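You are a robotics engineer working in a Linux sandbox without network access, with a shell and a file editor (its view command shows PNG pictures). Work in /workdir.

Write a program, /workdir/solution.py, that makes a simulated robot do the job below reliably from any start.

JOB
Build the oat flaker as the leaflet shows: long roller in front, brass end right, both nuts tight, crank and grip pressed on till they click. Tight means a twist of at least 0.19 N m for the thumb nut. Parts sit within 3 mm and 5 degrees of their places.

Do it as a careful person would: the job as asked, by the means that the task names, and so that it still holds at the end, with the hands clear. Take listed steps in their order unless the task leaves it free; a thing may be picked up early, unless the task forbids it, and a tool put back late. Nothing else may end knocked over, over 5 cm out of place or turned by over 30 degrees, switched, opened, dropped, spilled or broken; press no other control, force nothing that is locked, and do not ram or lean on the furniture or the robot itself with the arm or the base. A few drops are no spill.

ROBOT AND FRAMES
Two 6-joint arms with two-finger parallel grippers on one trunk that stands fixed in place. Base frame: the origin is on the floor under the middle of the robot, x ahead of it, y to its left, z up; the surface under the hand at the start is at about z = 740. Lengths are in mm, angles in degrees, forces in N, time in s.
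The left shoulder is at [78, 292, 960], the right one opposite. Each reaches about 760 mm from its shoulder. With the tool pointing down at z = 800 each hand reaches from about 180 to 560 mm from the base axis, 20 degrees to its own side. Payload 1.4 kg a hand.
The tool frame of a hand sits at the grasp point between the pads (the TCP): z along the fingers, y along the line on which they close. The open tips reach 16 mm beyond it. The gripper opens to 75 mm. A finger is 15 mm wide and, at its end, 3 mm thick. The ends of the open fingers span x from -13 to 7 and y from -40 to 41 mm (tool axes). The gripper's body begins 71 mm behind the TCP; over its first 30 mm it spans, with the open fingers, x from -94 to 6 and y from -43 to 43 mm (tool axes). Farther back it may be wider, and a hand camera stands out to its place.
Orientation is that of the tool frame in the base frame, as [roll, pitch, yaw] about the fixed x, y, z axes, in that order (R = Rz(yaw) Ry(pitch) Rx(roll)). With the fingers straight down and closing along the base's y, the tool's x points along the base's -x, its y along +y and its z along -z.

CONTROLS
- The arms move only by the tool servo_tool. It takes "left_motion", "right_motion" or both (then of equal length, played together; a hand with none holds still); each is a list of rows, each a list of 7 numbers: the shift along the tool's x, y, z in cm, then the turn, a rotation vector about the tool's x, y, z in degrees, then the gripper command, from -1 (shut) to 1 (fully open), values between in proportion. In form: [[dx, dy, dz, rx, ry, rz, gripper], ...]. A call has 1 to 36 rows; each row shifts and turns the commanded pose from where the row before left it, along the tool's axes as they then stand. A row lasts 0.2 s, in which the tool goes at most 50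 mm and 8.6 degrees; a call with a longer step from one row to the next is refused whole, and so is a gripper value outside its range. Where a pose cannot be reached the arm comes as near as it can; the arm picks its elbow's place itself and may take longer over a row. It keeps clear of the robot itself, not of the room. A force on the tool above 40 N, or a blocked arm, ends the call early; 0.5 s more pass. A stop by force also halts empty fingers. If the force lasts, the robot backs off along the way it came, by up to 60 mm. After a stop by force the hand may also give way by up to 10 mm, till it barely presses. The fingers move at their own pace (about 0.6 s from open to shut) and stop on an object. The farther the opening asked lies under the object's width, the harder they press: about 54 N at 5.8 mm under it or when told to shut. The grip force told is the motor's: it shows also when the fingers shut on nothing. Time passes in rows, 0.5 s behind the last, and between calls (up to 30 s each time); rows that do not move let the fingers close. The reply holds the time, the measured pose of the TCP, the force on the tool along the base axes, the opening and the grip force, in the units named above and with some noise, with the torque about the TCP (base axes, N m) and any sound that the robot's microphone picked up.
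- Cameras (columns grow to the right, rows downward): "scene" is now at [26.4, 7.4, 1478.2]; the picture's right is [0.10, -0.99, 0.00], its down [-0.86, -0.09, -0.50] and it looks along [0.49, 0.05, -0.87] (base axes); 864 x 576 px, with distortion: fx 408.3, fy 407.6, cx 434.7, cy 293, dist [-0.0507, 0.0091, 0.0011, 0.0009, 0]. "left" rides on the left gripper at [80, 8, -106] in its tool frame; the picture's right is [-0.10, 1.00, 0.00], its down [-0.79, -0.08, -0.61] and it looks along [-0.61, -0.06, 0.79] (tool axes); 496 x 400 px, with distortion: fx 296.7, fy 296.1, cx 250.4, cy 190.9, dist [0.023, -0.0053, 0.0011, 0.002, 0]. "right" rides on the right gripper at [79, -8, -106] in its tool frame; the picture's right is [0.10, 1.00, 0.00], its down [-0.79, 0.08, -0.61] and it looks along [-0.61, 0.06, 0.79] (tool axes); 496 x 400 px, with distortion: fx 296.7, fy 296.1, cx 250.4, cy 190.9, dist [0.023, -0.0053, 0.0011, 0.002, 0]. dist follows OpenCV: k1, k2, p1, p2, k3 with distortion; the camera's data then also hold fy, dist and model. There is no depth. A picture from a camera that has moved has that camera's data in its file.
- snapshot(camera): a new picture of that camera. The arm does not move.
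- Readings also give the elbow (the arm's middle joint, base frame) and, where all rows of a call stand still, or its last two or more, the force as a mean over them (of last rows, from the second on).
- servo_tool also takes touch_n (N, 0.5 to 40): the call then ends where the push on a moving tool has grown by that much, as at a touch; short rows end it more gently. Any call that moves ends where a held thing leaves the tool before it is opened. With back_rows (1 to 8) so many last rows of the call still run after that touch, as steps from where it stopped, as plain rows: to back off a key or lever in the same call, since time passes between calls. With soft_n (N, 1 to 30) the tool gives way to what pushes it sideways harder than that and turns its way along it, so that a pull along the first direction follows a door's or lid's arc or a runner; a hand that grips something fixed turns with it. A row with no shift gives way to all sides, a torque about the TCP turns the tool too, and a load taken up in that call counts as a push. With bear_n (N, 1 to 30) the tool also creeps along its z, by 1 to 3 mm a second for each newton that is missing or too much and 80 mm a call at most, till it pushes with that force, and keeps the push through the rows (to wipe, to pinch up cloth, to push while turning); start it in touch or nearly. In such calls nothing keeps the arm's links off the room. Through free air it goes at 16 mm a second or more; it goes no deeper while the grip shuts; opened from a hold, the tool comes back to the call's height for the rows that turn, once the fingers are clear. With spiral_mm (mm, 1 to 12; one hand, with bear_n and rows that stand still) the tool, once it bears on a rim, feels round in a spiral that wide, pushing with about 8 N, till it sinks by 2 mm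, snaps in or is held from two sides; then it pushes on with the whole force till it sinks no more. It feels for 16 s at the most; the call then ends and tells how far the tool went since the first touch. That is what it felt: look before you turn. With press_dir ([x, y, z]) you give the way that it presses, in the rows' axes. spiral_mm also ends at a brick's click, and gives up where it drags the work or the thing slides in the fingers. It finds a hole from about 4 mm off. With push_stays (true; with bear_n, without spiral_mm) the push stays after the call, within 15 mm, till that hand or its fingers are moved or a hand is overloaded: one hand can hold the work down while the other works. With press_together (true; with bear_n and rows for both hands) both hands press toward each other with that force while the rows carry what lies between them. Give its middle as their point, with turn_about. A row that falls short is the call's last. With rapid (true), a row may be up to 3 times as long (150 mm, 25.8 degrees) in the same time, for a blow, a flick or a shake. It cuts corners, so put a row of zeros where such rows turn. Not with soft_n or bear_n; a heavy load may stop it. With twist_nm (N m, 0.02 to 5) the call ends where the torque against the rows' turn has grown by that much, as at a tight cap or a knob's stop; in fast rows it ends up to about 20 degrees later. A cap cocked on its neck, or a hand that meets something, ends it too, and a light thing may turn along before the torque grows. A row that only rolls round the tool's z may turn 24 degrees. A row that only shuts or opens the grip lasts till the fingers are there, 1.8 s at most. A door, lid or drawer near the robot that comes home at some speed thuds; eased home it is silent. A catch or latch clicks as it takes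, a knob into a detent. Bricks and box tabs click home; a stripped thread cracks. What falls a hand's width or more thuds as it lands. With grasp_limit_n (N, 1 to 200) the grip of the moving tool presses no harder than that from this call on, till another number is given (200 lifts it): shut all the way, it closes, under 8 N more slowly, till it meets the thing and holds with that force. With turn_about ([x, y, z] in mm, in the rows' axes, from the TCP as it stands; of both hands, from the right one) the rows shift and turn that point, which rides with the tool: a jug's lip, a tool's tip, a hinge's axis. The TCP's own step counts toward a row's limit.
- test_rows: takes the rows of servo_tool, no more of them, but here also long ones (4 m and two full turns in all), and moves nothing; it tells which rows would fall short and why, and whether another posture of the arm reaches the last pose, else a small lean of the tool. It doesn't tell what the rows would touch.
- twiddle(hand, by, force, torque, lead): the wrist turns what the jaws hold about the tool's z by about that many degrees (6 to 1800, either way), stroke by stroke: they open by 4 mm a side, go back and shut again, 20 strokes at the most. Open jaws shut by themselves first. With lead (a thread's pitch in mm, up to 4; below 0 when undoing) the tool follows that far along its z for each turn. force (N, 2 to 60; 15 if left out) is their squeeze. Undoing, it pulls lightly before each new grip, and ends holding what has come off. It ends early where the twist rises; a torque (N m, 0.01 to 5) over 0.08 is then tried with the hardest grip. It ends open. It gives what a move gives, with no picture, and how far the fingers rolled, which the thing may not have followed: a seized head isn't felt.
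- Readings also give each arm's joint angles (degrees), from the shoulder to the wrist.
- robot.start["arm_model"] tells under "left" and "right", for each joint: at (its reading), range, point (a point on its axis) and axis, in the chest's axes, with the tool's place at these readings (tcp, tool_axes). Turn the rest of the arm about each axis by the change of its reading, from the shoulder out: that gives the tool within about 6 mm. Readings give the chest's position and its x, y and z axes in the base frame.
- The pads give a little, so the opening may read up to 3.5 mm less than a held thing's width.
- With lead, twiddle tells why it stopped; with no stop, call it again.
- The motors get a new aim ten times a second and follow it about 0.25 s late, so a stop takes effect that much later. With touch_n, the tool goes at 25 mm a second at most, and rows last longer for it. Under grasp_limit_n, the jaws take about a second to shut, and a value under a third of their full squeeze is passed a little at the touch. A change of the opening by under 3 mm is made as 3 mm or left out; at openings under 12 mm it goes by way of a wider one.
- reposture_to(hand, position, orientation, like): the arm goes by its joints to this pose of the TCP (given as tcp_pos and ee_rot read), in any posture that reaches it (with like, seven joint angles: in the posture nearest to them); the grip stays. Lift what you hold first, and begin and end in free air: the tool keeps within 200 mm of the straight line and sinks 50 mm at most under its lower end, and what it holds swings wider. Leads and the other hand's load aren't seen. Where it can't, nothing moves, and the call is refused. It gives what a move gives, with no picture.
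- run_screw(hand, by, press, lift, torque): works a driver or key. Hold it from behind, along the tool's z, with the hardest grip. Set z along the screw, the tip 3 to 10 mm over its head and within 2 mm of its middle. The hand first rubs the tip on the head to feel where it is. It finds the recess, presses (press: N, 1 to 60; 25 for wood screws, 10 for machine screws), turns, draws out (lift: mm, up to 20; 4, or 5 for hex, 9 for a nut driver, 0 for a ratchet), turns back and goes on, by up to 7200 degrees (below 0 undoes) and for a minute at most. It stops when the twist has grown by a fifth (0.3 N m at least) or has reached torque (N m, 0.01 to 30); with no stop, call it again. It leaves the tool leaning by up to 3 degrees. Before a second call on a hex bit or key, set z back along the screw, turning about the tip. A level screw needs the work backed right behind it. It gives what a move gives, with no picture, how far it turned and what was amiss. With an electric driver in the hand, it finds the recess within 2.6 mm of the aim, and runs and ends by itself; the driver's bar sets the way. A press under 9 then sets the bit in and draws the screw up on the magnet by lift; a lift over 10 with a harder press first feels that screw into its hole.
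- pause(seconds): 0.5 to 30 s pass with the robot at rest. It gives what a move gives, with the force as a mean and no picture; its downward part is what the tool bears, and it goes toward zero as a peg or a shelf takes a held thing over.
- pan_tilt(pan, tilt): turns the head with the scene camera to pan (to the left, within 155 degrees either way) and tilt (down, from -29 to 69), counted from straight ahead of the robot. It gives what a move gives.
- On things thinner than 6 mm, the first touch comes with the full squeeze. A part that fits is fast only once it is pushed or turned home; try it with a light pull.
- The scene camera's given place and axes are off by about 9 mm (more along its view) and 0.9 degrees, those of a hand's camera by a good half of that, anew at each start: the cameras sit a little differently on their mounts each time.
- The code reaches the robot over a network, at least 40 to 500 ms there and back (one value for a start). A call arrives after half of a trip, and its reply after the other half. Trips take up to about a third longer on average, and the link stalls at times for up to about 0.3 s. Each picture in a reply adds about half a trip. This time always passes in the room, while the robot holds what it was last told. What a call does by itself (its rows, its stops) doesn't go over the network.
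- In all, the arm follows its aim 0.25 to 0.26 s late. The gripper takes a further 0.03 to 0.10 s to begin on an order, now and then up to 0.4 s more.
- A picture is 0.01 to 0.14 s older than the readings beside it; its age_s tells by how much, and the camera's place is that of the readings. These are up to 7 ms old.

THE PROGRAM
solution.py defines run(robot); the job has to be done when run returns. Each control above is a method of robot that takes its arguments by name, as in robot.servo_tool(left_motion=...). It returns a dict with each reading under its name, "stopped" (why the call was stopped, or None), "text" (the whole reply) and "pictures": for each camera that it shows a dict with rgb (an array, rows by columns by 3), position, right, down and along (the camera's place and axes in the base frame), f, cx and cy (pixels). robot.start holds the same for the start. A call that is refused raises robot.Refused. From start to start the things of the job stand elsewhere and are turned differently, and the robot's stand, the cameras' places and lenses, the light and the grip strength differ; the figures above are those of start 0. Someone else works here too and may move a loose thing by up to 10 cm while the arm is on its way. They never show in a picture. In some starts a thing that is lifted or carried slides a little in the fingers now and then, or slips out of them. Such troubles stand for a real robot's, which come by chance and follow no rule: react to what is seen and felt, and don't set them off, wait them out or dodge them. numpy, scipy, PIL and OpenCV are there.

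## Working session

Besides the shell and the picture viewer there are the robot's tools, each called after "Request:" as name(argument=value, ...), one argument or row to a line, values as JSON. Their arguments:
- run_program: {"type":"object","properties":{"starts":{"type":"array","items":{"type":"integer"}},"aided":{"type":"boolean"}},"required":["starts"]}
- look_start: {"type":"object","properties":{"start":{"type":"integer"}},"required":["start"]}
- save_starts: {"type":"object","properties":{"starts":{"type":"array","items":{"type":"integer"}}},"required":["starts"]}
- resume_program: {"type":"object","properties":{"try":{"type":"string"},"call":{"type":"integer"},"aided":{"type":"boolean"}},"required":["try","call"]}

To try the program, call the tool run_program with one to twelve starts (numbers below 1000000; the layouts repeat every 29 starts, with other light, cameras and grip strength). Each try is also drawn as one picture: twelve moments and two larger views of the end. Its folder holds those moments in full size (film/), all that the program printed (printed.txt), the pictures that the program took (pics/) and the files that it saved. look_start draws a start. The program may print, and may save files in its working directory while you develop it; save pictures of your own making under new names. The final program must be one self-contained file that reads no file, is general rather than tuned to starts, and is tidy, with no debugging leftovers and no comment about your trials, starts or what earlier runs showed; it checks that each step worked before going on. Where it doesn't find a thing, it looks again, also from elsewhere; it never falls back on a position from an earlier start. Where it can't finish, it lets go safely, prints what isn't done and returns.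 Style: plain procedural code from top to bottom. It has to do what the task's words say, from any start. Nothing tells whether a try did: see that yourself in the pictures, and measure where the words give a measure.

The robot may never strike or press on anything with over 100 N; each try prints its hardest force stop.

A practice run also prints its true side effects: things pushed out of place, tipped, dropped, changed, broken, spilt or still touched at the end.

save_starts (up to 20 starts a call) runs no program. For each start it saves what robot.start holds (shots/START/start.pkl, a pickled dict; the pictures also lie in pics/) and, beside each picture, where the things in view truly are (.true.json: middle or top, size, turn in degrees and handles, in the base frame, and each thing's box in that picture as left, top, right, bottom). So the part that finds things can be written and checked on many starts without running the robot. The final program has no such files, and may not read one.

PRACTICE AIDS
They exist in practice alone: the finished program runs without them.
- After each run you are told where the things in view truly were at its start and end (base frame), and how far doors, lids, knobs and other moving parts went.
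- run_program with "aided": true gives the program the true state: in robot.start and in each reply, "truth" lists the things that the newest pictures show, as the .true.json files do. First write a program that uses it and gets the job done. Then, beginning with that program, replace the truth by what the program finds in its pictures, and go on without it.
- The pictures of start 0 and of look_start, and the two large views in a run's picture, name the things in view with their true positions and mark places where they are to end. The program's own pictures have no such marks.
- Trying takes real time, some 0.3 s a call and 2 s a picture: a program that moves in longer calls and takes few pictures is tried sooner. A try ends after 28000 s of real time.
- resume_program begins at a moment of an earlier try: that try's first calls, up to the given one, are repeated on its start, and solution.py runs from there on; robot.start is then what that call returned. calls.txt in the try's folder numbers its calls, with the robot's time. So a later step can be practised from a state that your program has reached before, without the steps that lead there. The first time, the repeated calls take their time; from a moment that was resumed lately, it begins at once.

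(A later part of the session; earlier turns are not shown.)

```bash
cd /workdir && cat src/j_handle.py
```

```text
# ------------------------------------------------------------------ handling parts

IN_HAND = spread((0.4, 0.1, 0.4), (0.15, 0.7, 0.15))
SLID = spread((6.5, 0.4, 6.5), (0.6, 6, 0.6))
LANE = hull_of([box((-40, 220), 80, (0, 60))], 8.0)


def track_held(view, name):
    """Fits a part in the fingers, where it may have slid down."""
    local, down = things[name]["local"], where(things[name]["parent"])[2, :3] * (-1, 0, -1)
    return track(view, name, name, IN_HAND, inv(local), (shift(*14 * down) @ local, SLID))


def is_in_place(robot, hand, name):
    """Looks at a part with a hand's camera. If it is not where it was believed to be, looks for it round there."""
    view, root, point = look(robot, hand), root_of(name), middle_of(name)
    confirm(view, [other for other in near(point, 110) if root_of(other) != root])
    if track_loose(view, root) or shown(view, name) < 70 or things[name]["vouched"] or things[name]["parent"] in HANDS:
        return not turn_about(view, name, 0.25)
    if len(members_of(root)) > 1:
        track_loose(look_at(robot, hand, point, 300), root, 8)
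    elif not search(view, name, point, 130) and not search(look_at(robot, hand, point, 300), name, point, 150):
        belief["phantoms"].append((things[name]["kind"], where(name)))
        lose(name)
    things[name]["vouched"] = things[name]["found"] and np.linalg.norm(middle_of(name) - point) < 3
    return False


def check_place(robot, hand, name):
    if not is_in_place(robot, hand, name):
        raise Mishap("the %s was not where it had been seen" % name)


def is_reversed(view, name, plainly=False):
    """Whether the end of a grip or a nut that faces the camera has its bore and is believed to be closed, or the other way round."""
    shape, T = PARTS[things[name]["kind"]], inv(camera_of(view)) @ where(name)
    spin, eye = shape["spin"], inv(T)[:3, 3]
    end = shape["high"][spin] * (eye[spin] > shape["mid"][spin])
    middle, rim = (apply(T, np.vstack([ring(spin, (0, 0), radius, end) for radius in radii])) for radii in ((0.7, 1.5, 2.3), (6, 7, 8)))
    dark, light = (look_up(view["rgb"][None], 0, pixels(view, Q)).mean() for Q in (middle, rim))
    if plainly:
        covered_up = any(hidden(shade, U, middle).any() for shade, U in view["shades"])
        return eye[spin] - end > 0.35 * np.linalg.norm(eye) and dark < 0.25 * light - 2 and not covered_up
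    return (dark < 0.45 * light) == (end > 0)


def examine(robot, name):
    """Looks at a loose part from close by, along its axis, to tell how it lies and which way round."""
    thing, point = things[name], middle_of(name)
    shape, hand = PARTS[thing["kind"]], nearest_hand(point)
    spin = shape["spin"] or 0
    axis, length = where(name)[:3, spin], shape["high"][spin]
    aside = (heading(axis) - heading(point - shoulder(hand)[:3, 3]) + 90) % 180 - 90
    park(robot, OTHER[hand])
    view = look_at(robot, hand, point, 150 + 1.5 * shape["radius"], np.clip(aside, -60, 60) * (abs(axis[2]) < 0.5))
    confirm(view, [other for other in near(point, 110) if other != name])
    thing["fell"], level = True, apply(where(name), shape["points"])[:, 2].min() - TABLE
    if not search(view, name, point, 35, level=level * (level > 14)):
        check_place(robot, hand, name)
    reverse = where(name) @ shift(*2 * shape["mid"]) @ turn(1, 180)
    if thing["kind"] == "bearing":
        find_among(view, name, None, [where(name), reverse], spread(1, 1))
    if thing["kind"] in ("grip", "nut") and is_reversed(view, name):
        regauge(name, reverse)
    thing["examined"] = True


def outside(hold, T):
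    """The pose on a hold's way out from the tool pose T at which the open hand is well clear."""
    hand, world = hold["hand"], surroundings(hold["hand"])
    poses = [shift(*hold["way"] * share) @ T for share in (1.0, 1.5, 2.0, 2.5)]
    rooms = [room(robot_shapes(hand, U, hold["opening"]), world, 15) if slack(hand, U) > 0 else -1 for U in poses]
    return poses[np.argmax(np.array(rooms) - 1.5 * np.arange(4) - 99 * (np.minimum.accumulate(rooms) < 2))]


def reach_for(robot, name, hold, grasp):
    """Brings the open fingers round a part; `grasp` is the tool's pose in the part's frame."""
    hand = hold["hand"]
    if not arms[OTHER[hand]]["holds"]:
        park(robot, OTHER[hand])
    travel(robot, hand, outside(hold, where(name) @ grasp), hold["opening"])
    arms[hand]["hold"] = hold
    for share in (0.55, 0.0):
        check_place(robot, hand, name)
        T = where(name) @ grasp
        if slack(hand, T) < -2 or room(robot_shapes(hand, T, hold["opening"]), surroundings(hand), 0, TABLE - 1) < -0.5:
            raise Mishap("the %s has to be taken another way" % name)
        settle(robot, hand, shift(*hold["way"] * share) @ T, 3.0 if share else 1.3, 2.0 if share else 1.0)


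def draw_back(robot, hold):
    """Opens a hand where it is and draws it back."""
    hand = hold["hand"]
    arms[hand].update(holds=None, span=0.0, exit=outside(hold, where(hand)))
    set_opening(robot, hand, hold["opening"])
    glide(robot, hand, arms[hand]["exit"], 10)
    note_trail(hand)


def note_miss(name, grasp):
    """After a grasp has failed, like ones are shunned. A part that is missed twice running has to be looked for anew."""
    thing, shape = things[name], PARTS[things[name]["kind"]]
    shape["grasps"]["cost"] += [0.8 * (distance < 12 and angle < 35) for distance, angle in (gap(T, grasp) for T in shape["grasps"]["pose"])]
    loosen(name, 8 * ON_TABLE, upright(where(name), shape["centre"]))
    if thing["missed"] and thing["parent"] not in HANDS:
        lose(name)
    thing["missed"] = not thing["missed"]


def take(robot, name, hold, out, giver=None):
    """Grasps a part and draws it out of its place, or has the other hand give up its hold on it."""
    hand, shape = hold["hand"], PARTS[things[name]["kind"]]
    arm, (grasp, width, fault) = arms[hand], (grasps_of(shape)[key][hold["g"]] for key in ("pose", "width", "fault"))
    regauge(name, nearest_alike(shape, where(name), hold["pose"]))
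    reach_for(robot, name, hold, grasp)
    set_opening(robot, hand, 0)
    things[name]["vouched"] = False
    if arm["width"] < 0.3 or fault < LOOSE and not width - 4.5 < arm["width"] < width + 2.5:
        note_miss(name, grasp)
        raise Mishap("the fingers missed the %s" % name)
    things[name]["missed"] = False
    attach(name, hand)
    if fault < LOOSE:
        loosen(name, spread((0.5, 3, 0.5), (3, 1.0, 3)), inv(things[name]["local"]))
        expect(name, inv(grasp), spread((30, 0.25, 30), (0.6, 45, 0.6)), inv(things[name]["local"]))
    else:
        loosen(name, spread(2, 10), inv(things[name]["local"]))
    arm.update(holds=name, span=width if fault < LOOSE else arm["width"], exit=shift(*out) @ where(hand))
    if giver:
        draw_back(robot, giver)
        park(robot, giver["hand"])
    for _ in range(2):
        if gap(where(hand), arm["exit"])[0] > 6:
            glide(robot, hand, arm["exit"], 8)
            note_trail(hand)
    track_held(look(robot, hand), name)


def set_down(robot, name, hold):
    """Puts the part that a hand holds on the table."""
    hand, shape = hold["hand"], PARTS[things[name]["kind"]]

    def tool(height):
        return shift(z=height) @ hold["pose"] @ inv(things[name]["local"])

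    travel(robot, hand, tool(25))
    view = look(robot, hand)
    track_held(view, name)
    confirm(view, near(hold["pose"][:3, 3], 130))
    settle(robot, hand, tool(20), 3.0, 2.0)
    glide(robot, hand, tool(-5), 4)
    offset = apply(where(name), shape["centre"]) - apply(hold["pose"], shape["centre"])
    lay(name, shift(*offset[:2]) @ hold.get("lands", hold["pose"]), 2.0, 3.0)
    things[name].update(fell=True, examined=things[name]["examined"] or not things[name]["fell"] and things[name]["kind"] != "grip")
    draw_back(robot, hold)
    is_in_place(robot, hand, name)


def way_out(name):
    """How a part is first lifted or drawn out."""
    thing = things[name]
    if thing["parent"]:
        way, free_at = thing["out"]
        return way * max((free_at - where(name)[:3, 3]) @ way, 20)
    return Z * (45 if thing["kind"] in ("long", "short") else 25)


def hand_over(robot, name, finals):
    """Gets a part into one of the final holds by way of the other hand. Returns that hold, or None if there is no such way."""
    start = stance(name, where(name), way_out(name))
    holds = meeting(name, start, finals)
    if not holds:
        return None
    first, giver, taker, final = holds
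    take(robot, name, first, start["out"])
    for move in (travel, settle):
        move(robot, giver["hand"], giver["pose"] @ inv(things[name]["local"]))
        if not track_held(look(robot, giver["hand"]), name):
            loosen(name, 4 * IN_HAND, inv(things[name]["local"]))
    take(robot, name, taker, 0 * Z, giver)
    return final


def move_aside(robot, names, finals=(), turn_over=False):
    """Puts the first of these parts that can be moved down elsewhere. Returns whether there was one."""
    for name in names:
        start = stance(name, where(name), way_out(name))
        holds = stopover(name, start, finals, turn_over)
        if holds:
            take(robot, name, holds[0], start["out"])
            set_down(robot, name, holds[1])
            return True
    return False


def in_the_way(shape, poses, berth):
    return [name for name in loose_things() if name not in ("base", "leaflet")
            and min(clearance(shape, T, PARTS[things[name]["kind"]], where(name), berth) for T in poses) < berth]


def clear(robot, shape, T, but):
    """Keeps a room free from now on, and moves all loose parts but one out of it. Returns how many were moved."""
    belief["reserved"].append((shape, T))
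    return sum(move_aside(robot, [name]) for name in in_the_way(shape, [T], 1) if name not in (but, *FIXTURES))


def uncover(robot, name):
    """Clears a lane from a part toward the nearer shoulder. Returns whether anything was moved."""
    point = middle_of(name)
    moved = clear(robot, LANE, shift(*point[:2], TABLE) @ turn(2, heading(shoulder(nearest_hand(point))[:3, 3] - point)), name)
    belief["reserved"].pop()
    return moved > 0


def put_away(robot, hand):
    """Puts down what a hand holds, wherever that can be done with the grasp that it has."""
    name, g = arms[hand]["holds"], arms[hand]["hold"]["g"]
    shape = PARTS[things[name]["kind"]]
    poses, crowding = spare_poses(name)
    for k, in ranked(hold_costs(shape, poses, [arms[hand]["hold"]]) + crowding, 60):
        hold = is_free(name, poses[k]) and checked_hold(stance(name, poses[k]), HANDS.index(hand), g)
        if hold:
            return set_down(robot, name, hold)
    raise Mishap("there is no room to put the %s down" % name)


def recover(robot):
    """Takes both hands out of the work and empties them."""
    for hand in HANDS[::-1]:
        arm = arms[hand]
        if not arm["holds"] and arm["opening"] < 5:
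            set_opening(robot, hand, arm["hold"]["opening"])
        goal, arm["exit"] = arm["exit"], None
        if goal is not None and gap(where(hand), goal)[0] > 8:
            glide(robot, hand, goal, 6)
    for hand, arm in arms.items():
        if arm["holds"]:
            park(robot, OTHER[hand])
            put_away(robot, hand)


def spare(kind):
    """The parts of a kind that are still to be placed; one that is partly in its place comes before all others."""
    names = [name for name, thing in things.items() if thing["kind"] == kind and thing["found"] and not thing["placed"]]
    if not names:
        raise Mishap("no %s is to be seen" % kind)
    return [name for name in names if things[name]["parent"]] or names


def fetch(robot, kind, pose, out, **wishes):
    """Takes a part of a kind so that it can be brought to a pose. Returns its name and the hold at that pose.

    A hold in which the hand's camera looks past the work is only taken where no other can be had."""
    sighted = True
    for _ in range(10):
        names = sorted(spare(kind), key=lambda name: np.linalg.norm(middle_of(name) - pose[:3, 3]))
        unsure = [name for name in names if not things[name]["examined"] and not things[name]["parent"]]
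        for name in names:
            if name in unsure and (things[name]["fell"] or kind == "grip"):
                examine(robot, name)
            start, end = stance(name, where(name), way_out(name)), stance(name, pose, out, fine=True, sighted=sighted, **wishes)
            holds = common_grasp(start, end)
            if holds:
                take(robot, name, holds[0], start["out"])
                return name, holds[1]
        finals, unsure = varied_holds(end), [name for name in unsure if not things[name]["examined"]]
        if finals and move_aside(robot, names, finals):
            continue
        if unsure:
            examine(robot, unsure[0])
            continue
        hold = hand_over(robot, names[0], finals)
        if hold:
            return names[0], hold
        sighted = not sighted
        if sighted and not (move_aside(robot, names, turn_over=True) or uncover(robot, names[0]) or move_aside(robot, names)):
            break
    raise Mishap("no %s can be held as needed" % kind)


# ------------------------------------------------------------------ fitting parts together

PLAY = dict(long=spread((0.5, 0.05, 0.05), 0.05), crank=spread((0.5, 0.05, 0.05), (2, 0.1, 0.1)))


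def fetch_for(robot, kind, host, seat, gates, out=Z, home=1.2, **wishes):
    """Takes a part for a seat on a host. Returns how it has to be fitted there.

    `out` leads away from the seat. The gates are the heights over it of the rims that the part has to be lined up with.
    Under the height `home` the part is in. It may stray from its way by `leeway`, and is pushed with `push` where it catches.
    `aims` tells for each try how far off the seat it is aimed."""
    name, hold = fetch(robot, kind, where(host) @ seat, where(host)[:3, :3] @ out * (gates[0] + 22), **wishes)
    return dict(name=name, hand=hold["hand"], hold=hold, host=host, local=seat @ hold["like"], out=out, gates=gates, home=home,
                leeway=5.0, push=3.5, aims=np.zeros((8, 3)))


def tool_over(fit, height):
    return where(fit["host"]) @ shift(*fit["out"] * height) @ fit["local"] @ inv(things[fit["name"]]["local"])


def offset_of(fit):
    return apply(inv(where(fit["host"])), where(fit["name"])[:3, 3]) - fit["local"][:3, 3]


def height_of(fit):
    return offset_of(fit) @ fit["out"]


def is_astray(fit):
    """Whether a part has gone beside its way."""
    return np.linalg.norm(np.cross(offset_of(fit), fit["out"])) > fit["leeway"]


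def inward(fit):
    return -where(fit["host"])[:3, :3] @ fit["out"]


def inspect(robot, fit):
    """Looks at a held part and at the work, with the other hand's camera too if the hand's own does not show both well.
    Returns whether the part was seen."""
    hand, name = fit["hand"], fit["name"]
    view = look(robot, hand)
    held, work = track_held(view, name), track_loose(view, "base")
    if fit["host"] in PLAY:
        track(view, fit["host"], fit["host"], PLAY[fit["host"]], EYE)
    if not (held and work and sum(shown(view, member) for member in members_of("base")) > 230):
        view = look_at(robot, OTHER[hand], where(name)[:3, 3], 250)
        track_loose(view, "base")
        held |= track_held(view, name)
        park(robot, OTHER[hand])
    return held


def lead(robot, fit, heights, push=0.0, aside=0.0, rock=0.0, swivel=0.0):
    """Aims the part at these heights over its seat, one a row, with a push behind it.

    So that it finds its fit, it is meanwhile stirred with a fading force, and rocked and swivelled by some degrees."""
    hand, way = fit["hand"], inward(fit)
    axes = frame(where(fit["name"])[:3, 3], np.cross(way, X if abs(way[0]) < 0.7 else Y), way)
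    phases, rows = dice.uniform(0, 2 * np.pi, 7), []
    for k, height in enumerate(heights):
        wave = np.sin(2 * np.pi * k / np.array([6.1, 4.6, 8.3, 6.9, 9.7, 5.3, 4.0]) + phases) * (k < len(heights) - 1)
        start = min(1, (k + 1) / 3)
        stir = start * (1 - 0.5 * k / len(heights)) * wave[:5] * (aside, aside, rock, rock, swivel)
        T = axes @ twist(spread(0, stir[2:])) @ inv(axes) @ tool_over(fit, height)
        force = axes[:3, :3] @ (*stir[:2], start * push)
        rows.append(bearing_on(hand, T, axes[:3, 3], force) + 1.3 * FRICTION * np.r_[wave[[5, 6, 6]], 0, 0, 0])
    play_joints(robot, {hand: rows})


def line_up(robot, fit, height):
    """Holds the part still, by sight, straight before its seat."""
    hand = fit["hand"]
    for _ in range(4):
        settle(robot, hand, tool_over(fit, height), tries=1)
        inspect(robot, fit)
        off = untwist(inv(where(fit["name"])) @ where(fit["host"]) @ shift(*fit["out"] * height_of(fit)) @ fit["local"])
        if np.linalg.norm(off[:3]) < 1.1 and np.degrees(np.linalg.norm(off[3:])) < 0.8:
            return


def slide_on(robot, fit):
    """Leads a part on toward its seat, stirring it where it catches. Returns whether it came so far that it can be let go."""
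    stalls, lowest = 0, np.inf
    while stalls < 3 and height_of(fit) > fit["home"] and not is_astray(fit):
        before = height_of(fit)
        lowest, gate = min(lowest, before), next((k for k, gate in enumerate(fit["gates"]) if abs(before - gate) < 2.5), None)
        if not stalls:
            goal = max(-2, before - 24, *[gate - 5 for gate in fit["gates"] if gate < before + 2])
            pace = np.clip((before - goal) / 9, 1, 3)
            lead(robot, fit, np.r_[np.arange(before - pace, goal, -pace), goal, goal, goal])
            stalls = int(before - height_of(fit) < max(1.5, min(before - goal - 3, 12)))
            continue
        if gate is None:
            lead(robot, fit, [before - 1] * 16, fit["push"] + 1.5 * (stalls - 1), 1.8, 1.2 * stalls, 1)
        else:
            lead(robot, fit, [before - 1] * 20, fit["push"], 1.2 + 0.6 * stalls, 2.0 * (stalls - 1) * (gate > 0), 2)
        stalls = 0 if lowest - height_of(fit) > 2.2 else stalls + 1
    relax(robot, fit["hand"])
    inspect(robot, fit)
    return height_of(fit) < max(fit["home"] + 1.3, fit["gates"][-1] - 6) and not is_astray(fit)


def slide_in(robot, fit):
    """Leads a part past its gates to its seat. If it sticks or goes astray, draws it back and tries anew."""
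    hand, gate, seat = fit["hand"], fit["gates"][0], fit["local"]
    for aim in fit["aims"]:
        if height_of(fit) > gate - 2.5:
            fit["local"] = shift(*aim) @ seat
            line_up(robot, fit, gate + 4)
        if slide_on(robot, fit):
            return
        if is_astray(fit):
            glide(robot, hand, shift(*inward(fit) * (height_of(fit) - gate - 9)) @ where(hand), 6)
        else:
            lead(robot, fit, height_of(fit) + np.array([2, 4, 6, 8, 8]))
    things[fit["name"]].update(examined=False, fell=True)
    raise Mishap("the %s would not go in" % fit["name"])


def insert(robot, fit):
    """Carries a held part to its seat and sets it in. One that slips out close by is taken to have dropped in."""
    name, hand, gate = fit["name"], fit["hand"], fit["gates"][0]
    travel(robot, hand, tool_over(fit, gate + 22))
    if not inspect(robot, fit):
        raise Mishap("the %s has shifted in the fingers" % name)
    try:
        settle(robot, hand, tool_over(fit, gate + 8), tries=1)
        slide_in(robot, fit)
    except Mishap:
        if things[name]["found"]:
            raise
        things[name]["found"] = True


def let_go(robot, fit):
    """Leaves a part on its host."""
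    things[fit["name"]]["out"] = -inward(fit), where(fit["name"])[:3, 3] + inward(fit) * (height_of(fit) - fit["gates"][0] - 22)
    attach(fit["name"], fit["host"])
    draw_back(robot, fit["hold"])


def find_among(view, name, host, poses, sd, least=0.45):
    """Believes a part to have that one of several poses on a host which fits the picture best; the first is favoured.
    Returns whether it is seen there; if not, the belief stays as it was."""
    before, cov, covers, fits = dict(things[name]), belief["cov"], covers_for(view, name), []
    for k, local in enumerate(poses):
        belief["cov"] = cov.copy()
        put(name, host, local, sd)
        fit = judged(view, name, covers)
        fits.append((fit["trust"] + 0.02 * (k == 0), fit, local, belief["cov"]))
    _, fit, things[name]["local"], belief["cov"] = max(fits, key=lambda found: found[0])
    if fit["trust"] > least:
        take_fit(fit, fit["slope"])
        return True
    things[name].update(before)
    belief["cov"] = cov
    return False


def find_askew(views, name, host, poses):
    """Believes a part to have the pose, widely round one of these, that fits all pictures best. Returns whether it is seen there."""
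    def fits(local, sd):
        put(name, host, local, sd)
        return [judged(view, name, covers_for(view, name)) for view in views]

    found = [inv(where(host)) @ camera_of(view) @ fit["pose"]
             for local in poses for view, fit in zip(views, fits(local, spread(6, 6))) if fit["trust"] > 0.5]
    best = max(found + poses[:1], key=lambda local: sum(fit["trust"] for fit in fits(local, spread(1.5, 1.5))))
    return sum(find_among(view, name, host, [best], spread(1.5, 1.5), 0.5) for view in views) > 1


def views_of(robot, hand, name):
    """Pictures of a part on the work: from where a hand is and then, as long as more are asked for, from round about."""
    point = middle_of(name)
    for eye, aside in ((hand, None), (hand, 0), (OTHER[hand], 0), (hand, 45 * SIDE[hand])):
        if aside is not None:
            park(robot, OTHER[eye])
        view = look(robot, eye) if aside is None else look_at(robot, eye, point, 250, aside)
        track_loose(view, "base", but=name)
        yield view


def spot_on(robot, hand, name, poses, sd):
    """Finds a part on the base in one of these poses."""
    if not any(find_among(view, name, "base", poses, sd) for view in views_of(robot, hand, name)):
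        lose(name)
        raise Mishap("the %s is not where it was left" % name)


def check_seated(robot, hand, name, seat, out):
    """Makes sure by sight that a part that was let go sits in its seat. If it does not, finds how it sits."""
    host, left, views, doubts = things[name]["parent"], things[name]["local"], [], 0
    seat = nearest_alike(PARTS[things[name]["kind"]], seat, left)
    raised = [shift(*out * height) @ seat for height in (0, 3, 6, 12, 20, 28, 36)]
    for view in views_of(robot, hand, name):
        views.append(dict(view, rides="base", mount=inv(where("base")) @ camera_of(view)))
        if find_among(view, name, host, raised[:4] + [left], spread(0.6, 0.7)):
            distance, angle = gap(things[name]["local"], seat)
            if distance < 2.4 and angle < 4:
                expect(name, seat, spread(0.5, 0.5))
                things[name]["placed"] = True
                return
            doubts += 1
            if doubts > 1:
                break
    if not find_askew(views, name, host, [left] + raised):
        lose(name)
    raise Mishap("the %s does not sit in its place" % name)
```

```bash
cd /workdir && cat src/c_parts.py src/d_belief.py; cat dev/sv2.py; grep -n "rack" src/*.py | head -30
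```

```text
# ------------------------------------------------------------------ the parts
# Each part has the axes of the finished flaker: x to the right, y to the back, z up.

BOTH = (-1, 1)
X, Y, Z = np.eye(3)
ROUGH, LOOSE = 2.0, 4.0


def span(side, a, b):
    return sorted((side * a, side * b))


def walls(levels, thick, colour):
    """A square funnel through levels of (height, half length, half width)."""
    found = []
    for pair in zip(levels, levels[1:]):
        for s in BOTH:
            for along in BOTH:
                found.append(solid([((s, u)[::along][0] * (x - d), (s, u)[::along][1] * (y - d), z)
                                    for z, x, y in pair for d in (0, thick) for u in BOTH], colour))
    return found


def resting(shape, down):
    """The pose in which a shape lies on z = 0, over the origin, with about this side down."""
    planes = ConvexHull(shape["points"]).equations
    way = -(planes[:, :3] @ shape["centre"] + planes[:, 3]) / np.maximum(planes[:, :3] @ down, 1e-9)
    up = -down if shape["spin"] is not None else -planes[way.argmin(), :3]
    T = inv(frame(shape["centre"], np.cross(up, X if abs(up[0]) < 0.7 else Y), up))
    return shift(z=-apply(T, shape["points"])[:, 2].min()) @ T


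def flat(width, axis, *centres, fault=0.0):
    """Places where a part can be pinched along an axis. From a fault of ROUGH on, that is only good for moving it;
    from LOOSE on, the part shifts in the fingers."""
    return [(np.array(centre, float), axis, width, fault) for centre in centres]


def around(width, axis, *centres, angles=range(0, 180, 15), fault=0.0):
    """Places where something round can be pinched from all sides."""
    return [pinch for a in angles for pinch in flat(width, apply(turn(axis, a), np.eye(3)[(axis + 2) % 3]), *centres, fault=fault)]


def askew(width, axis, *centres, angle=22):
    """Pinches that meet a part at an angle, so that it turns as the fingers shut."""
    return [pinch for side in BOTH for pinch in flat(width, apply(turn(2, side * angle), axis), *centres, fault=LOOSE)]


def part(solids, holes=(), centre=None, downs=(-Z,), usual=1, spin=None, twin=None, mark=None, faint=0.0, pinches=(), step=2.5):
    """A part's shape with the sides it can lie on (`downs`, of which the first `usual` are likely), the axis it is round about (`spin`),
    and the axis of a half turn that changes nothing (`twin`) or the one solid that shows a half turn about z (`mark`).
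    `faint` is the share of its edges that hardly show."""
    shape = model(solids + [mark] if mark else solids, holes, step)
    shape.update(centre=shape["mid"] if centre is None else np.array(centre, float), usual=usual, spin=spin, faint=faint, pinches=pinches,
                 twins=[EYE] if twin is None else [EYE, turn(twin, 180)], mark=mark and model([mark]))
    spins = [EYE] if spin is None else [turn(spin, a) for a in range(0, 360, 15)]
    return dict(shape, rests=[resting(shape, down) for down in downs], alike=np.array([A @ B for A in shape["twins"] for B in spins]))


def roller(**more):
    solids = [rod(0, (0, 0), 18, (-30.8, 30.8), "steel"), *[rod(0, (0, 0), 3.9, span(s, 30.8, 72), "steel") for s in BOTH]]
    shape = part(solids, centre=(0, 0, 0), spin=0, pinches=flat(36, Y, (0, 0, 0), (-16, 0, 0), (16, 0, 0)), **more)
    return dict(shape, rests=[shift(z=28), shift(z=18)])


PARTS = dict(
    base=part([box(88.2, 68.8, (0, 13.2), "green"), box(35.6, 68.3, (13.2, 18.7), "wood"),
               *[box(span(s, 54.4, 87.9), 68.3, (13.2, 18.7), "wood") for s in BOTH],
               *[box(span(s, 35.6, 54.4), span(t, 55.3, 68.3), (13.2, 18.7), "wood") for s in BOTH for t in BOTH],
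               *[rod(2, (45 * s, 0), 2.85, (13.2, 148), "steel") for s in BOTH]],
              centre=(0, 0, 15), mark=box(29.5, (51, 60.4), (18.7, 30.1), "wood")),
    cheek=part([box(8.9, 55, (0, 75), "wood"), box(8.9, 10.2, (75, 105), "wood"),
                *[box(8.9, span(s, 27, 55), (75, 105), "wood") for s in BOTH]], [(2, (0, 0), 3.5, 105)],
               downs=(-Z, X, Y, Z), twin=2,
               pinches=flat(18, X, *[(0, y, z) for y in (0, 20, 40) for z in (15, 40, 62)], (0, 0, 90), (0, 41, 90))
               + flat(28, Y, (0, 41, 92), fault=ROUGH) + flat(20.4, Y, (0, 0, 92), fault=ROUGH)),
    bearing=part([box(12.6, 4.3, (0, 7.7), "bronze"), *[box(12.6, span(s, 4.3, 7.83), (0, 30), "bronze") for s in BOTH],
                  *[box(span(s, 9.5, 12.6), span(t, 7.83, 11.05), (0, 30), "bronze") for s in BOTH for t in BOTH]],
                 downs=(-Z, X, Y, Z), twin=2, step=1.5,
                 pinches=flat(25.2, X, (0, 0, 15), (0, 0, 20)) + flat(22.1, Y, (0, 0, 15), fault=ROUGH) + flat(30, Z, (0, 0, 15), fault=ROUGH)
                 + askew(33, X, (0, 0, 15), angle=30) + askew(33, Y, (0, 0, 15), angle=30)),
    short=roller(twin=2),
    long=roller(mark=rod(0, (0, 0), 3.9, (72, 98), "brass")),
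    keeper=part([box(8.95, 55, (13.3, 25), "brown"), *[box(8.9, span(s, 14.85, 22.45), (0, 13.3), "brown") for s in BOTH]],
                [(2, (0, 0), 3.5, 25)], centre=(0, 0, 17), downs=(-Z, X, Z), twin=2,
                pinches=flat(18, X, *[(0, y, 19) for y in (0, 19, 38, 48)]) + flat(11.7, Z, (0, 0, 19), (0, 38, 19), fault=ROUGH)
                + around(21, 1, *[(0, y, 19) for y in (0, 35, 47)], angles=(30, 45, 60, 120, 135, 150), fault=LOOSE)
                + around(16, 1, (0, 0, 19), (0, 38, 19), angles=(75, 105), fault=LOOSE)),
    deck=part([*[box(span(s, 23.5, 60), 55, (0, 7.7), "green") for s in BOTH], *[box(23.5, span(s, 17.6, 55), (0, 7.7), "green") for s in BOTH]],
              [(2, (45 * s, 0), 3.7, 7.7) for s in BOTH], twin=2,
              pinches=flat(36.5, X, *[(41.75, y, 4.5) for y in (-9, 0, 9)]) + flat(37.4, Y, *[(x, 36.3, 4.5) for x in (-13, 0, 13)])
              + askew(45, X, (41.75, 0, 4.5)) + askew(46, Y, (0, 36.3, 4.5))),
    nut=part([rod(2, (0, 0), 12.25, (0, 16), "brass")], downs=(-Z, X), spin=2, step=1.5,
             pinches=flat(24.5, Y, (0, 0, 9)) + flat(16, Z, (0, 0, 8), fault=ROUGH)),
    crank=part([rod(0, (0, 0), 11, (0, 15.4), "red"), box((0, 9.65), 7.25, (-71, -7), "red"), rod(0, (0, -62.7), 3.7, (9.65, 27.8), "steel")],
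               [(0, (0, 0), 5.3, 0)], centre=(7, 0, -27), downs=(-Y, Y, -X, X), usual=3,
               pinches=flat(15.4, X, (7.7, 0, 0)) + flat(9.65, X, (4.8, 0, -24)) + flat(9.65, X, (4.8, 0, -40), fault=ROUGH)
               + flat(22, Y, (7.7, 0, 0)) + flat(14.5, Y, (4.8, 0, -30), fault=ROUGH)),
    grip=part([rod(0, (0, 0), 10.6, (0, 47), "brown")], downs=(-X, -Z), usual=2, spin=0, step=2.0, pinches=flat(21.2, Y, (24, 0, 0), (34, 0, 0))),
    hopper=part(walls([(0, 21.2, 16), (6.5, 21.2, 16)], 3, "cream") + walls([(6.5, 24.7, 18.5), (24.1, 24.7, 18.5), (70.1, 48, 43), (88, 48, 43)], 3, "cream"),
                centre=(0, 0, 53), downs=(-Z, X, Y, Z), twin=2, faint=0.1,
                pinches=flat(3, X, *[(46.5, y, 80) for y in (-24, 0, 24)]) + flat(3, Y, *[(x, 41.5, 80) for x in (-28, 0, 28)])
                + flat(49.4, X, (0, 0, 14)) + flat(37, Y, (0, 0, 14))
                + askew(18, X, (46.5, -8, 82), (46.5, 8, 82)) + askew(18, Y, (-12, 41.5, 82), (12, 41.5, 82))),
    lid=part([box(44.3, 39.3, (0, 7.5), "wood"), box(50, 45, (7.5, 13.2), "wood"), rod(2, (0, 0), 7.6, (13.2, 23.9), "brown"),
              rod(2, (0, 0), 10.9, (23.9, 34), "brown")], centre=(0, 0, 9), twin=2, faint=0.1, pinches=around(21.8, 2, (0, 0, 28))),
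    box=part([box(35, 50.1, (0, 3.4), "wood"), *walls([(3.4, 35, 50.1), (45, 35, 50.1)], 3.85, "wood"),
              rod(1, (0, 26), 5, (-59.3, -50.1), "brown"), rod(1, (0, 26), 7.7, (-67.8, -59.3), "brown")], centre=(0, -3, 18), downs=(-Z, X, -X),
             pinches=flat(3.85, X, *[(33.1 * s, y, 35) for s in BOTH for y in (-30, 0, 30)]) + flat(3.85, Y, (0, 48.2, 35), (0, -48.2, 40))
             + around(15.4, 1, (0, -63.5, 26))),
    rack=part([box(58.3, 50.2, (0, 5.8), "wood"), *[box(span(s, 45.4, 55.3), y, z, "wood") for s in BOTH for y, z in (
        (50.2, (5.8, 24)), (31.2, (24, 30.6)), ((39.6, 50.2), (24, 30.6)), ((-50.2, -39.6), (24, 30.6)))]], twin=2),
    leaflet=part([solid([(x, y + d, z) for x in (-218, 218) for y, z in ((0, 0), (154, 268)) for d in (0, 3)], "paper")], step=8.0))
PARTS["leaflet"].update(rests=[shift(y=-77)], yaws=(-130, -50))


# ------------------------------------------------------------------ what is known, and how well
# One Kalman filter holds the errors of both arms, the place of the scene camera and the pose of every thing.
# An arm's errors: six joint offsets, the sag of three joints, twists at the tool and at the foot, and a
# twist that changes as the arm moves.

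WANDER = spread(0.6, 0.15)
ARM_SPREAD = np.concatenate([np.radians([0.4, 0.4, 0.3, 1.9, 1.3, 1.9]), np.radians([0.4, 0.3, 0.4]), spread(1.0, 0.25),
                             spread((7.5, 1.5, 1.2), (0.25, 0.4, 0.3)), WANDER])
ARM_USUAL = np.zeros(27)
ARM_USUAL[[1, 3, 17, 19]] = np.radians(0.9), np.radians(-0.5), 1.3, np.radians(-1.0)

arms = {}
things = {}
belief = dict(cov=np.zeros((0, 0)), white={}, phantoms=[])


def new_block(sd):
    n = len(belief["cov"])
    belief["cov"] = np.pad(belief["cov"], (0, len(sd)))
    belief["cov"][n:, n:] = np.diag(sd ** 2)
    return slice(n, n + len(sd))


def add_thing(name, kind):
    things[name] = dict(kind=kind, parent=None, local=EYE, found=False, placed=False, fell=False, vouched=False, examined=False,
                        missed=False, lingers=False, lenience=0.0, out=None, block=new_block(spread(1, 1)))


def true_pose(hand, reading):
    """Where the tool really is for a reading, and how that depends on the arm's errors."""
    error = arms[hand]["error"]
    q = joints_for(hand, reading)
    frames = chain(hand, q)
    out = np.array([np.cos(np.radians(q[0])), np.sin(np.radians(q[0])), 0]) / 1000
    weight = apply(reading, (-35, 0, -110))
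    load = np.array([(weight - frames[j][:3, 3]) @ out for j in (1, 2, 3)]) * (1.6, 1.6, 1.0)
    load[0] += (frames[2][:3, 3] - frames[1][:3, 3]) @ out
    bent = chain(hand, q + np.degrees(error[:6] + np.r_[0, error[6:9] * load, 0, 0]))
    foot = shoulder(hand)
    tool = bent[-1] @ inv(frames[-1]) @ reading @ twist(error[9:15] + error[21:])
    back = inv(tool)
    joints = np.array([adjoint(back @ F)[:, 3 + axis] for F, axis in zip(bent, JOINT_AXES)]).T
    slope = np.hstack([joints, joints[:, 1:4] * load, np.eye(6), adjoint(back @ foot), np.eye(6)])
    return foot @ twist(error[15:21]) @ inv(foot) @ tool, slope


def reading_for(hand, goal):
    reading = goal
    for _ in range(4):
        reading = reading @ inv(true_pose(hand, reading)[0]) @ goal
    return reading


def estimate(name):
    """The pose of a thing or a hand, and how it depends on all that is estimated."""
    slope = np.zeros((6, len(belief["cov"])))
    if name is None:
        return EYE, slope
    if name in HANDS:
        T, slope[:, arms[name]["block"]] = true_pose(name, arms[name]["reading"])
        return T, slope
    thing = things[name]
    T, slope = estimate(thing["parent"])
    slope = adjoint(inv(thing["local"])) @ slope
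    slope[:, thing["block"]] += np.eye(6)
    return T @ thing["local"], slope


def where(name):
    if name is None:
        return EYE
    if name in HANDS:
        return arms[name]["tool"]
    return where(things[name]["parent"]) @ things[name]["local"]


def relative(name, to):
    """The pose of one thing in another's frame, and its slope."""
    (A, slope_a), (B, slope_b) = estimate(to), estimate(name)
    T = inv(A) @ B
    return T, slope_b - adjoint(inv(T)) @ slope_a


def loosen(name, sd, axes=EYE):
    """Adds doubt to a thing's pose; `axes` is the frame of `sd` within the thing."""
    block = things[name]["block"]
    belief["cov"][block, block] += adjoint(axes) @ np.diag(sd ** 2) @ adjoint(axes).T


def put(name, parent, local, sd, axes=EYE):
    """Forgets where a thing was and sets it anew."""
    thing = things[name]
    thing.update(parent=parent, local=local)
    belief["cov"][thing["block"], :] = belief["cov"][:, thing["block"]] = 0
    loosen(name, sd, axes)


def upright(T, point):
    """The frame at a point within T that has the room's axes."""
    return inv(T) @ shift(*apply(T, point))


def attach(name, parent):
    """Lets a thing ride on another parent from now on."""
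    local, slope = relative(name, parent)
    change = np.eye(len(belief["cov"]))
    change[things[name]["block"]] = slope
    belief["cov"] = change @ belief["cov"] @ change.T
    things[name].update(parent=parent, local=local)


def regauge(name, T):
    """Takes T, in which a thing looks the same, for its pose."""
    thing, cov = things[name], belief["cov"]
    change = inv(where(name)) @ T
    cov[thing["block"], :] = adjoint(inv(change)) @ cov[thing["block"], :]
    cov[:, thing["block"]] = cov[:, thing["block"]] @ adjoint(inv(change)).T
    thing["local"] = thing["local"] @ change


def root_of(name):
    parent = things[name]["parent"]
    return root_of(parent) if parent in things else name


def learn(slope, miss, noise):
    """The filter's update for a measurement that misses what was expected by `miss`."""
    cov = belief["cov"]
    gain = np.linalg.solve(slope @ cov @ slope.T + noise, slope @ cov).T
    step = gain @ miss
    cov = cov - gain @ slope @ cov
    belief["cov"] = (cov + cov.T) / 2
    for hand, arm in arms.items():
        arm["error"] = arm["error"] + step[arm["block"]]
        arm["tool"] = true_pose(hand, arm["reading"])[0]
    for thing in things.values():
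        thing["local"] = thing["local"] @ twist(step[thing["block"]])


def expect(name, local, sd, axes=EYE):
    """Learns that a thing has about this pose on its parent; `axes` is the frame of `sd` within the thing."""
    T, slope = relative(name, things[name]["parent"])
    back = adjoint(inv(axes))
    learn(back @ slope, back @ untwist(inv(T) @ local), np.diag(sd ** 2))


def note_reading(hand, reading):
    arm = arms[hand]
    kept = np.exp(-np.abs(joints_for(hand, reading) - joints_for(hand, arm["reading"])).max() / 40)
    wander = slice(arm["block"].stop - 6, arm["block"].stop)
    arm["error"][-6:] *= kept
    belief["cov"][wander, :] *= kept
    belief["cov"][:, wander] *= kept
    belief["cov"][wander, wander] += (1 - kept ** 2) * np.diag(WANDER ** 2)
    arm["reading"] = reading
    arm["tool"] = true_pose(hand, reading)[0]
# sv2.py RUN... : first scene search offline for final-build runs
exec(open('/workdir/dev/base.py').read())
log=lambda *a:None
def pics(run,cam=''): return sorted((f for f in glob.glob('/workdir/runs/%s/pics/*%s.json'%(run,cam)) if '/000' not in f),key=lambda f:int(f.split('/')[-1].split('_')[0]))
def load(js):
    c=json.load(open(js)); return new_view(dict(c,rgb=cv2.imread(js[:-4]+'png')[:,:,::-1].copy()))
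def scene_view(js):
    v=dict(load(js),rides='scene',mount=EYE,shades=[])
    for hand in HANDS:
        T=PARKED[hand]; links=robot_shapes(hand,T,75)+[(UPPER_LINK,chain(hand,joints_for(hand,T))[1],0)]
        v['shades']+=[(shape,inv(camera_of(v))@U) for shape,U,_ in links]
    return v
def scene_of(run):
    arms.clear(); things.clear(); belief.update(cov=np.zeros((0,0)),white={},phantoms=[],reserved=[],clicked=False)
    for h in HANDS:
        arms[h]=dict(error=ARM_USUAL.copy(),block=new_block(ARM_SPREAD),reading=PARKED[h],aim=PARKED[h],opening=75.,width=75.,holds=None,span=0.,exit=None,shunned=[],trail=np.zeros(6)); note_reading(h,PARKED[h])
    add_thing('scene',None)
    for kind,count in STOCK.items():
        for k in range(count): add_thing(kind if count==1 else '%s %d'%(kind,k+1),kind)
    js=pics(run,'scene')[1]
    put('scene',None,camera_place(json.load(open(js))),spread((9,9,12),1.0))
    return scene_view(js)
if __name__=='__main__':
  for run in sys.argv[1:]:
    v=scene_of(run); t0=time.time(); out=[]
    for n in missing()[:int(os.environ.get('N',99))]:
        f=search(v,n,least=dict(base=0.35, leaflet=0.2).get(n, 0.47))
        out.append('%s%s'%(n[:3],'%d'%(100*f['rank']) if f else '--'))
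    print(run[-3:],'%.0fs'%(time.time()-t0),' '.join(out),*[(n,where(n)[:2,3].round().tolist(),round(heading(where(n)[:3,0]))) for n in ('hopper','long','short','rack')],flush=True)
    os.makedirs('/tmp/sv',exist_ok=True)
    im=draw(v,[(PARTS[t['kind']],inv(camera_of(v))@where(n)) for n,t in things.items() if t['found']],2,[],pad=None)
    cv2.imwrite('/tmp/sv/%s.png'%run,im); pickle.dump(dict(arms=arms,things=things,belief=belief),open('/tmp/sv/%s.pkl'%run,'wb'))
src/c_parts.py:113:    rack=part([box(58.3, 50.2, (0, 5.8), "wood"), *[box(span(s, 45.4, 55.3), y, z, "wood") for s in BOTH for y, z in (
src/f_find.py:231:def track(view, name, mover, sd, axes, *others):
src/f_find.py:252:def track_loose(view, root, scale=1, but=None):
src/f_find.py:256:    seen = track(view, plainest, root, scale * ON_TABLE, upright(where(root), PARTS[things[root]["kind"]]["centre"]))
src/i_look.py:5:STOCK = dict(base=1, deck=1, box=1, lid=1, leaflet=1, hopper=1, long=1, short=1, rack=1, cheek=2, crank=1, keeper=2, grip=1, nut=2,
src/i_look.py:7:FIXTURES = ("leaflet", "rack")
src/i_look.py:148:            track_loose(view, root, 8)
src/j_handle.py:10:def track_held(view, name):
src/j_handle.py:13:    return track(view, name, name, IN_HAND, inv(local), (shift(*14 * down) @ local, SLID))
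src/j_handle.py:20:    if track_loose(view, root) or shown(view, name) < 70 or things[name]["vouched"] or things[name]["parent"] in HANDS:
src/j_handle.py:23:        track_loose(look_at(robot, hand, point, 300), root, 8)
src/j_handle.py:138:    track_held(look(robot, hand), name)
src/j_handle.py:150:    track_held(view, name)
src/j_handle.py:180:        if not track_held(look(robot, giver["hand"]), name):
src/j_handle.py:325:    held, work = track_held(view, name), track_loose(view, "base")
src/j_handle.py:327:        track(view, fit["host"], fit["host"], PLAY[fit["host"]], EYE)
src/j_handle.py:330:        track_loose(view, "base")
src/j_handle.py:331:        held |= track_held(view, name)
src/j_handle.py:462:        track_loose(view, "base", but=name)
src/k_base.py:125:        track_loose(look(robot, hand), "base")
src/l_job.py:90:        track_loose(view, "base")
src/l_job.py:91:        track(view, name, name, spread((0.1, 0.1, 0.7), 0.1), EYE)
src/l_job.py:116:        track_loose(view, "base")
src/l_job.py:147:        track_loose(look(robot, hand), "base")
src/l_job.py:170:    track_loose(look(robot, "right"), "base", 2)
src/l_job.py:254:    track_loose(look(robot, hand), "base")
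```

```bash
cd /workdir && ls /tmp/sv | head -60; ls -t /tmp/bash_jobs.1000 | head; for j in $(ls -t /tmp/bash_jobs.1000 | head -14); do if grep -q "029_start\|026_start" /tmp/bash_jobs.1000/$j/stdout 2>/dev/null; then echo == $j; wc -l /tmp/bash_jobs.1000/$j/stdout; fi; done; ls /tmp/*.log /tmp/*.txt 2>/dev/null | head -20
```

```text
011_start2.pkl
011_start2.png
013_start1.pkl
013_start1.png
013_start10.pkl
013_start10.png
013_start11.pkl
013_start11.png
013_start12.pkl
013_start12.png
013_start13.pkl
013_start13.png
013_start3.pkl
013_start3.png
013_start4.pkl
013_start4.png
013_start5.pkl
013_start5.png
013_start6.pkl
013_start6.png
013_start7.pkl
013_start7.png
013_start8.pkl
013_start8.png
013_start9.pkl
013_start9.png
020_start0.pkl
020_start0.png
020_start1.pkl
020_start1.png
020_start12.pkl
020_start12.png
020_start20.pkl
020_start20.png
020_start22.pkl
020_start22.png
020_start23.pkl
020_start23.png
020_start6.pkl
020_start6.png
020_start9.pkl
020_start9.png
021_start14.pkl
021_start14.png
021_start15.pkl
021_start15.png
021_start16.pkl
021_start16.png
021_start17.pkl
021_start17.png
021_start18.pkl
021_start18.png
021_start19.pkl
021_start19.png
021_start21.pkl
021_start21.png
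021_start24.pkl
021_start24.png
021_start25.pkl
021_start25.png
79a0e5b05cef
523dada355ed
e3dfc2e0d2f7
/tmp/a.txt
/tmp/a_old.txt
/tmp/all.txt
/tmp/b.txt
/tmp/b_old.txt
/tmp/l.txt
/tmp/my_grip_views.txt
/tmp/o1.txt
/tmp/rl.txt
/tmp/s1.txt
/tmp/s2.txt
/tmp/sv_all.txt
/tmp/t4a.txt
/tmp/t4b.txt
```

```bash
cd /workdir && cut -c1-330 /tmp/sv_all.txt | head -30
```

```text
145 21s bas73 dec90 box74 lid73 lea66 hop73 lon70 sho67 rac61 che75 che71 cra71 kee88 kee86 gri88 nut82 nut77 bea69 bea67 bea66 bea61 ('hopper', [551.0, -250.0], 31) ('long', [363.0, 366.0], -91) ('short', [433.0, 364.0], 87) ('rack', [397.0, 365.0], 88)
148 18s bas74 dec95 box82 lid75 lea59 hop74 lon76 sho73 rac69 che79 che75 cra77 kee91 kee88 gri80 nut86 nut84 bea68 bea67 bea66 bea66 ('hopper', [650.0, -359.0], 52) ('long', [406.0, 264.0], -101) ('short', [475.0, 251.0], 79) ('rack', [440.0, 258.0], 79)
150 18s bas73 dec89 box79 lid77 lea62 hop74 lon73 sho74 rac66 che82 che74 cra76 kee92 kee77 gri88 nut80 nut76 bea69 bea67 bea64 bea60 ('hopper', [571.0, -344.0], 48) ('long', [331.0, 341.0], -82) ('short', [401.0, 350.0], 97) ('rack', [364.0, 345.0], 97)
152 25s bas66 dec84 box82 lid71 lea65 hop70 lon73 sho70 rac67 che75 che71 cra81 kee82 kee79 gri85 nut90 nut84 bea74 bea74 bea65 bea63 ('hopper', [794.0, -267.0], 44) ('long', [336.0, 359.0], -84) ('short', [406.0, 366.0], 96) ('rack', [370.0, 362.0], 96)
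153 23s bas76 dec87 box80 lid69 lea30 hop67 lon74 sho67 rac67 che80 che72 cra74 kee83 kee80 gri88 nut88 nut71 bea76 bea64 bea60 bea59 ('hopper', [598.0, -262.0], 167) ('long', [329.0, 375.0], -80) ('short', [399.0, 388.0], 100) ('rack', [363.0, 382.0], 101)
155 22s bas69 dec90 box70 lid77 lea43 hop67 lon74 sho68 rac65 che78 che77 cra72 kee80 kee74 gri74 nut84 nut78 bea72 bea68 bea66 bea59 ('hopper', [611.0, -251.0], 177) ('long', [407.0, 528.0], -97) ('short', [477.0, 520.0], 85) ('rack', [441.0, 525.0], 83)
156 21s bas74 dec78 box85 lid77 lea68 hop75 lon78 sho69 rac71 che84 che80 cra81 kee90 kee80 gri87 nut86 nut82 bea71 bea69 bea67 bea59 ('hopper', [614.0, -276.0], 91) ('long', [294.0, 332.0], -81) ('short', [364.0, 343.0], 99) ('rack', [328.0, 337.0], 99)
157 25s bas80 dec90 box83 lid80 lea44 hop71 lon79 sho72 rac71 che82 che80 cra88 kee85 kee84 gri88 nut81 nut80 bea75 bea74 bea71 bea66 ('hopper', [780.0, -214.0], 150) ('long', [389.0, 354.0], -91) ('short', [459.0, 353.0], 88) ('rack', [423.0, 354.0], 89)
```

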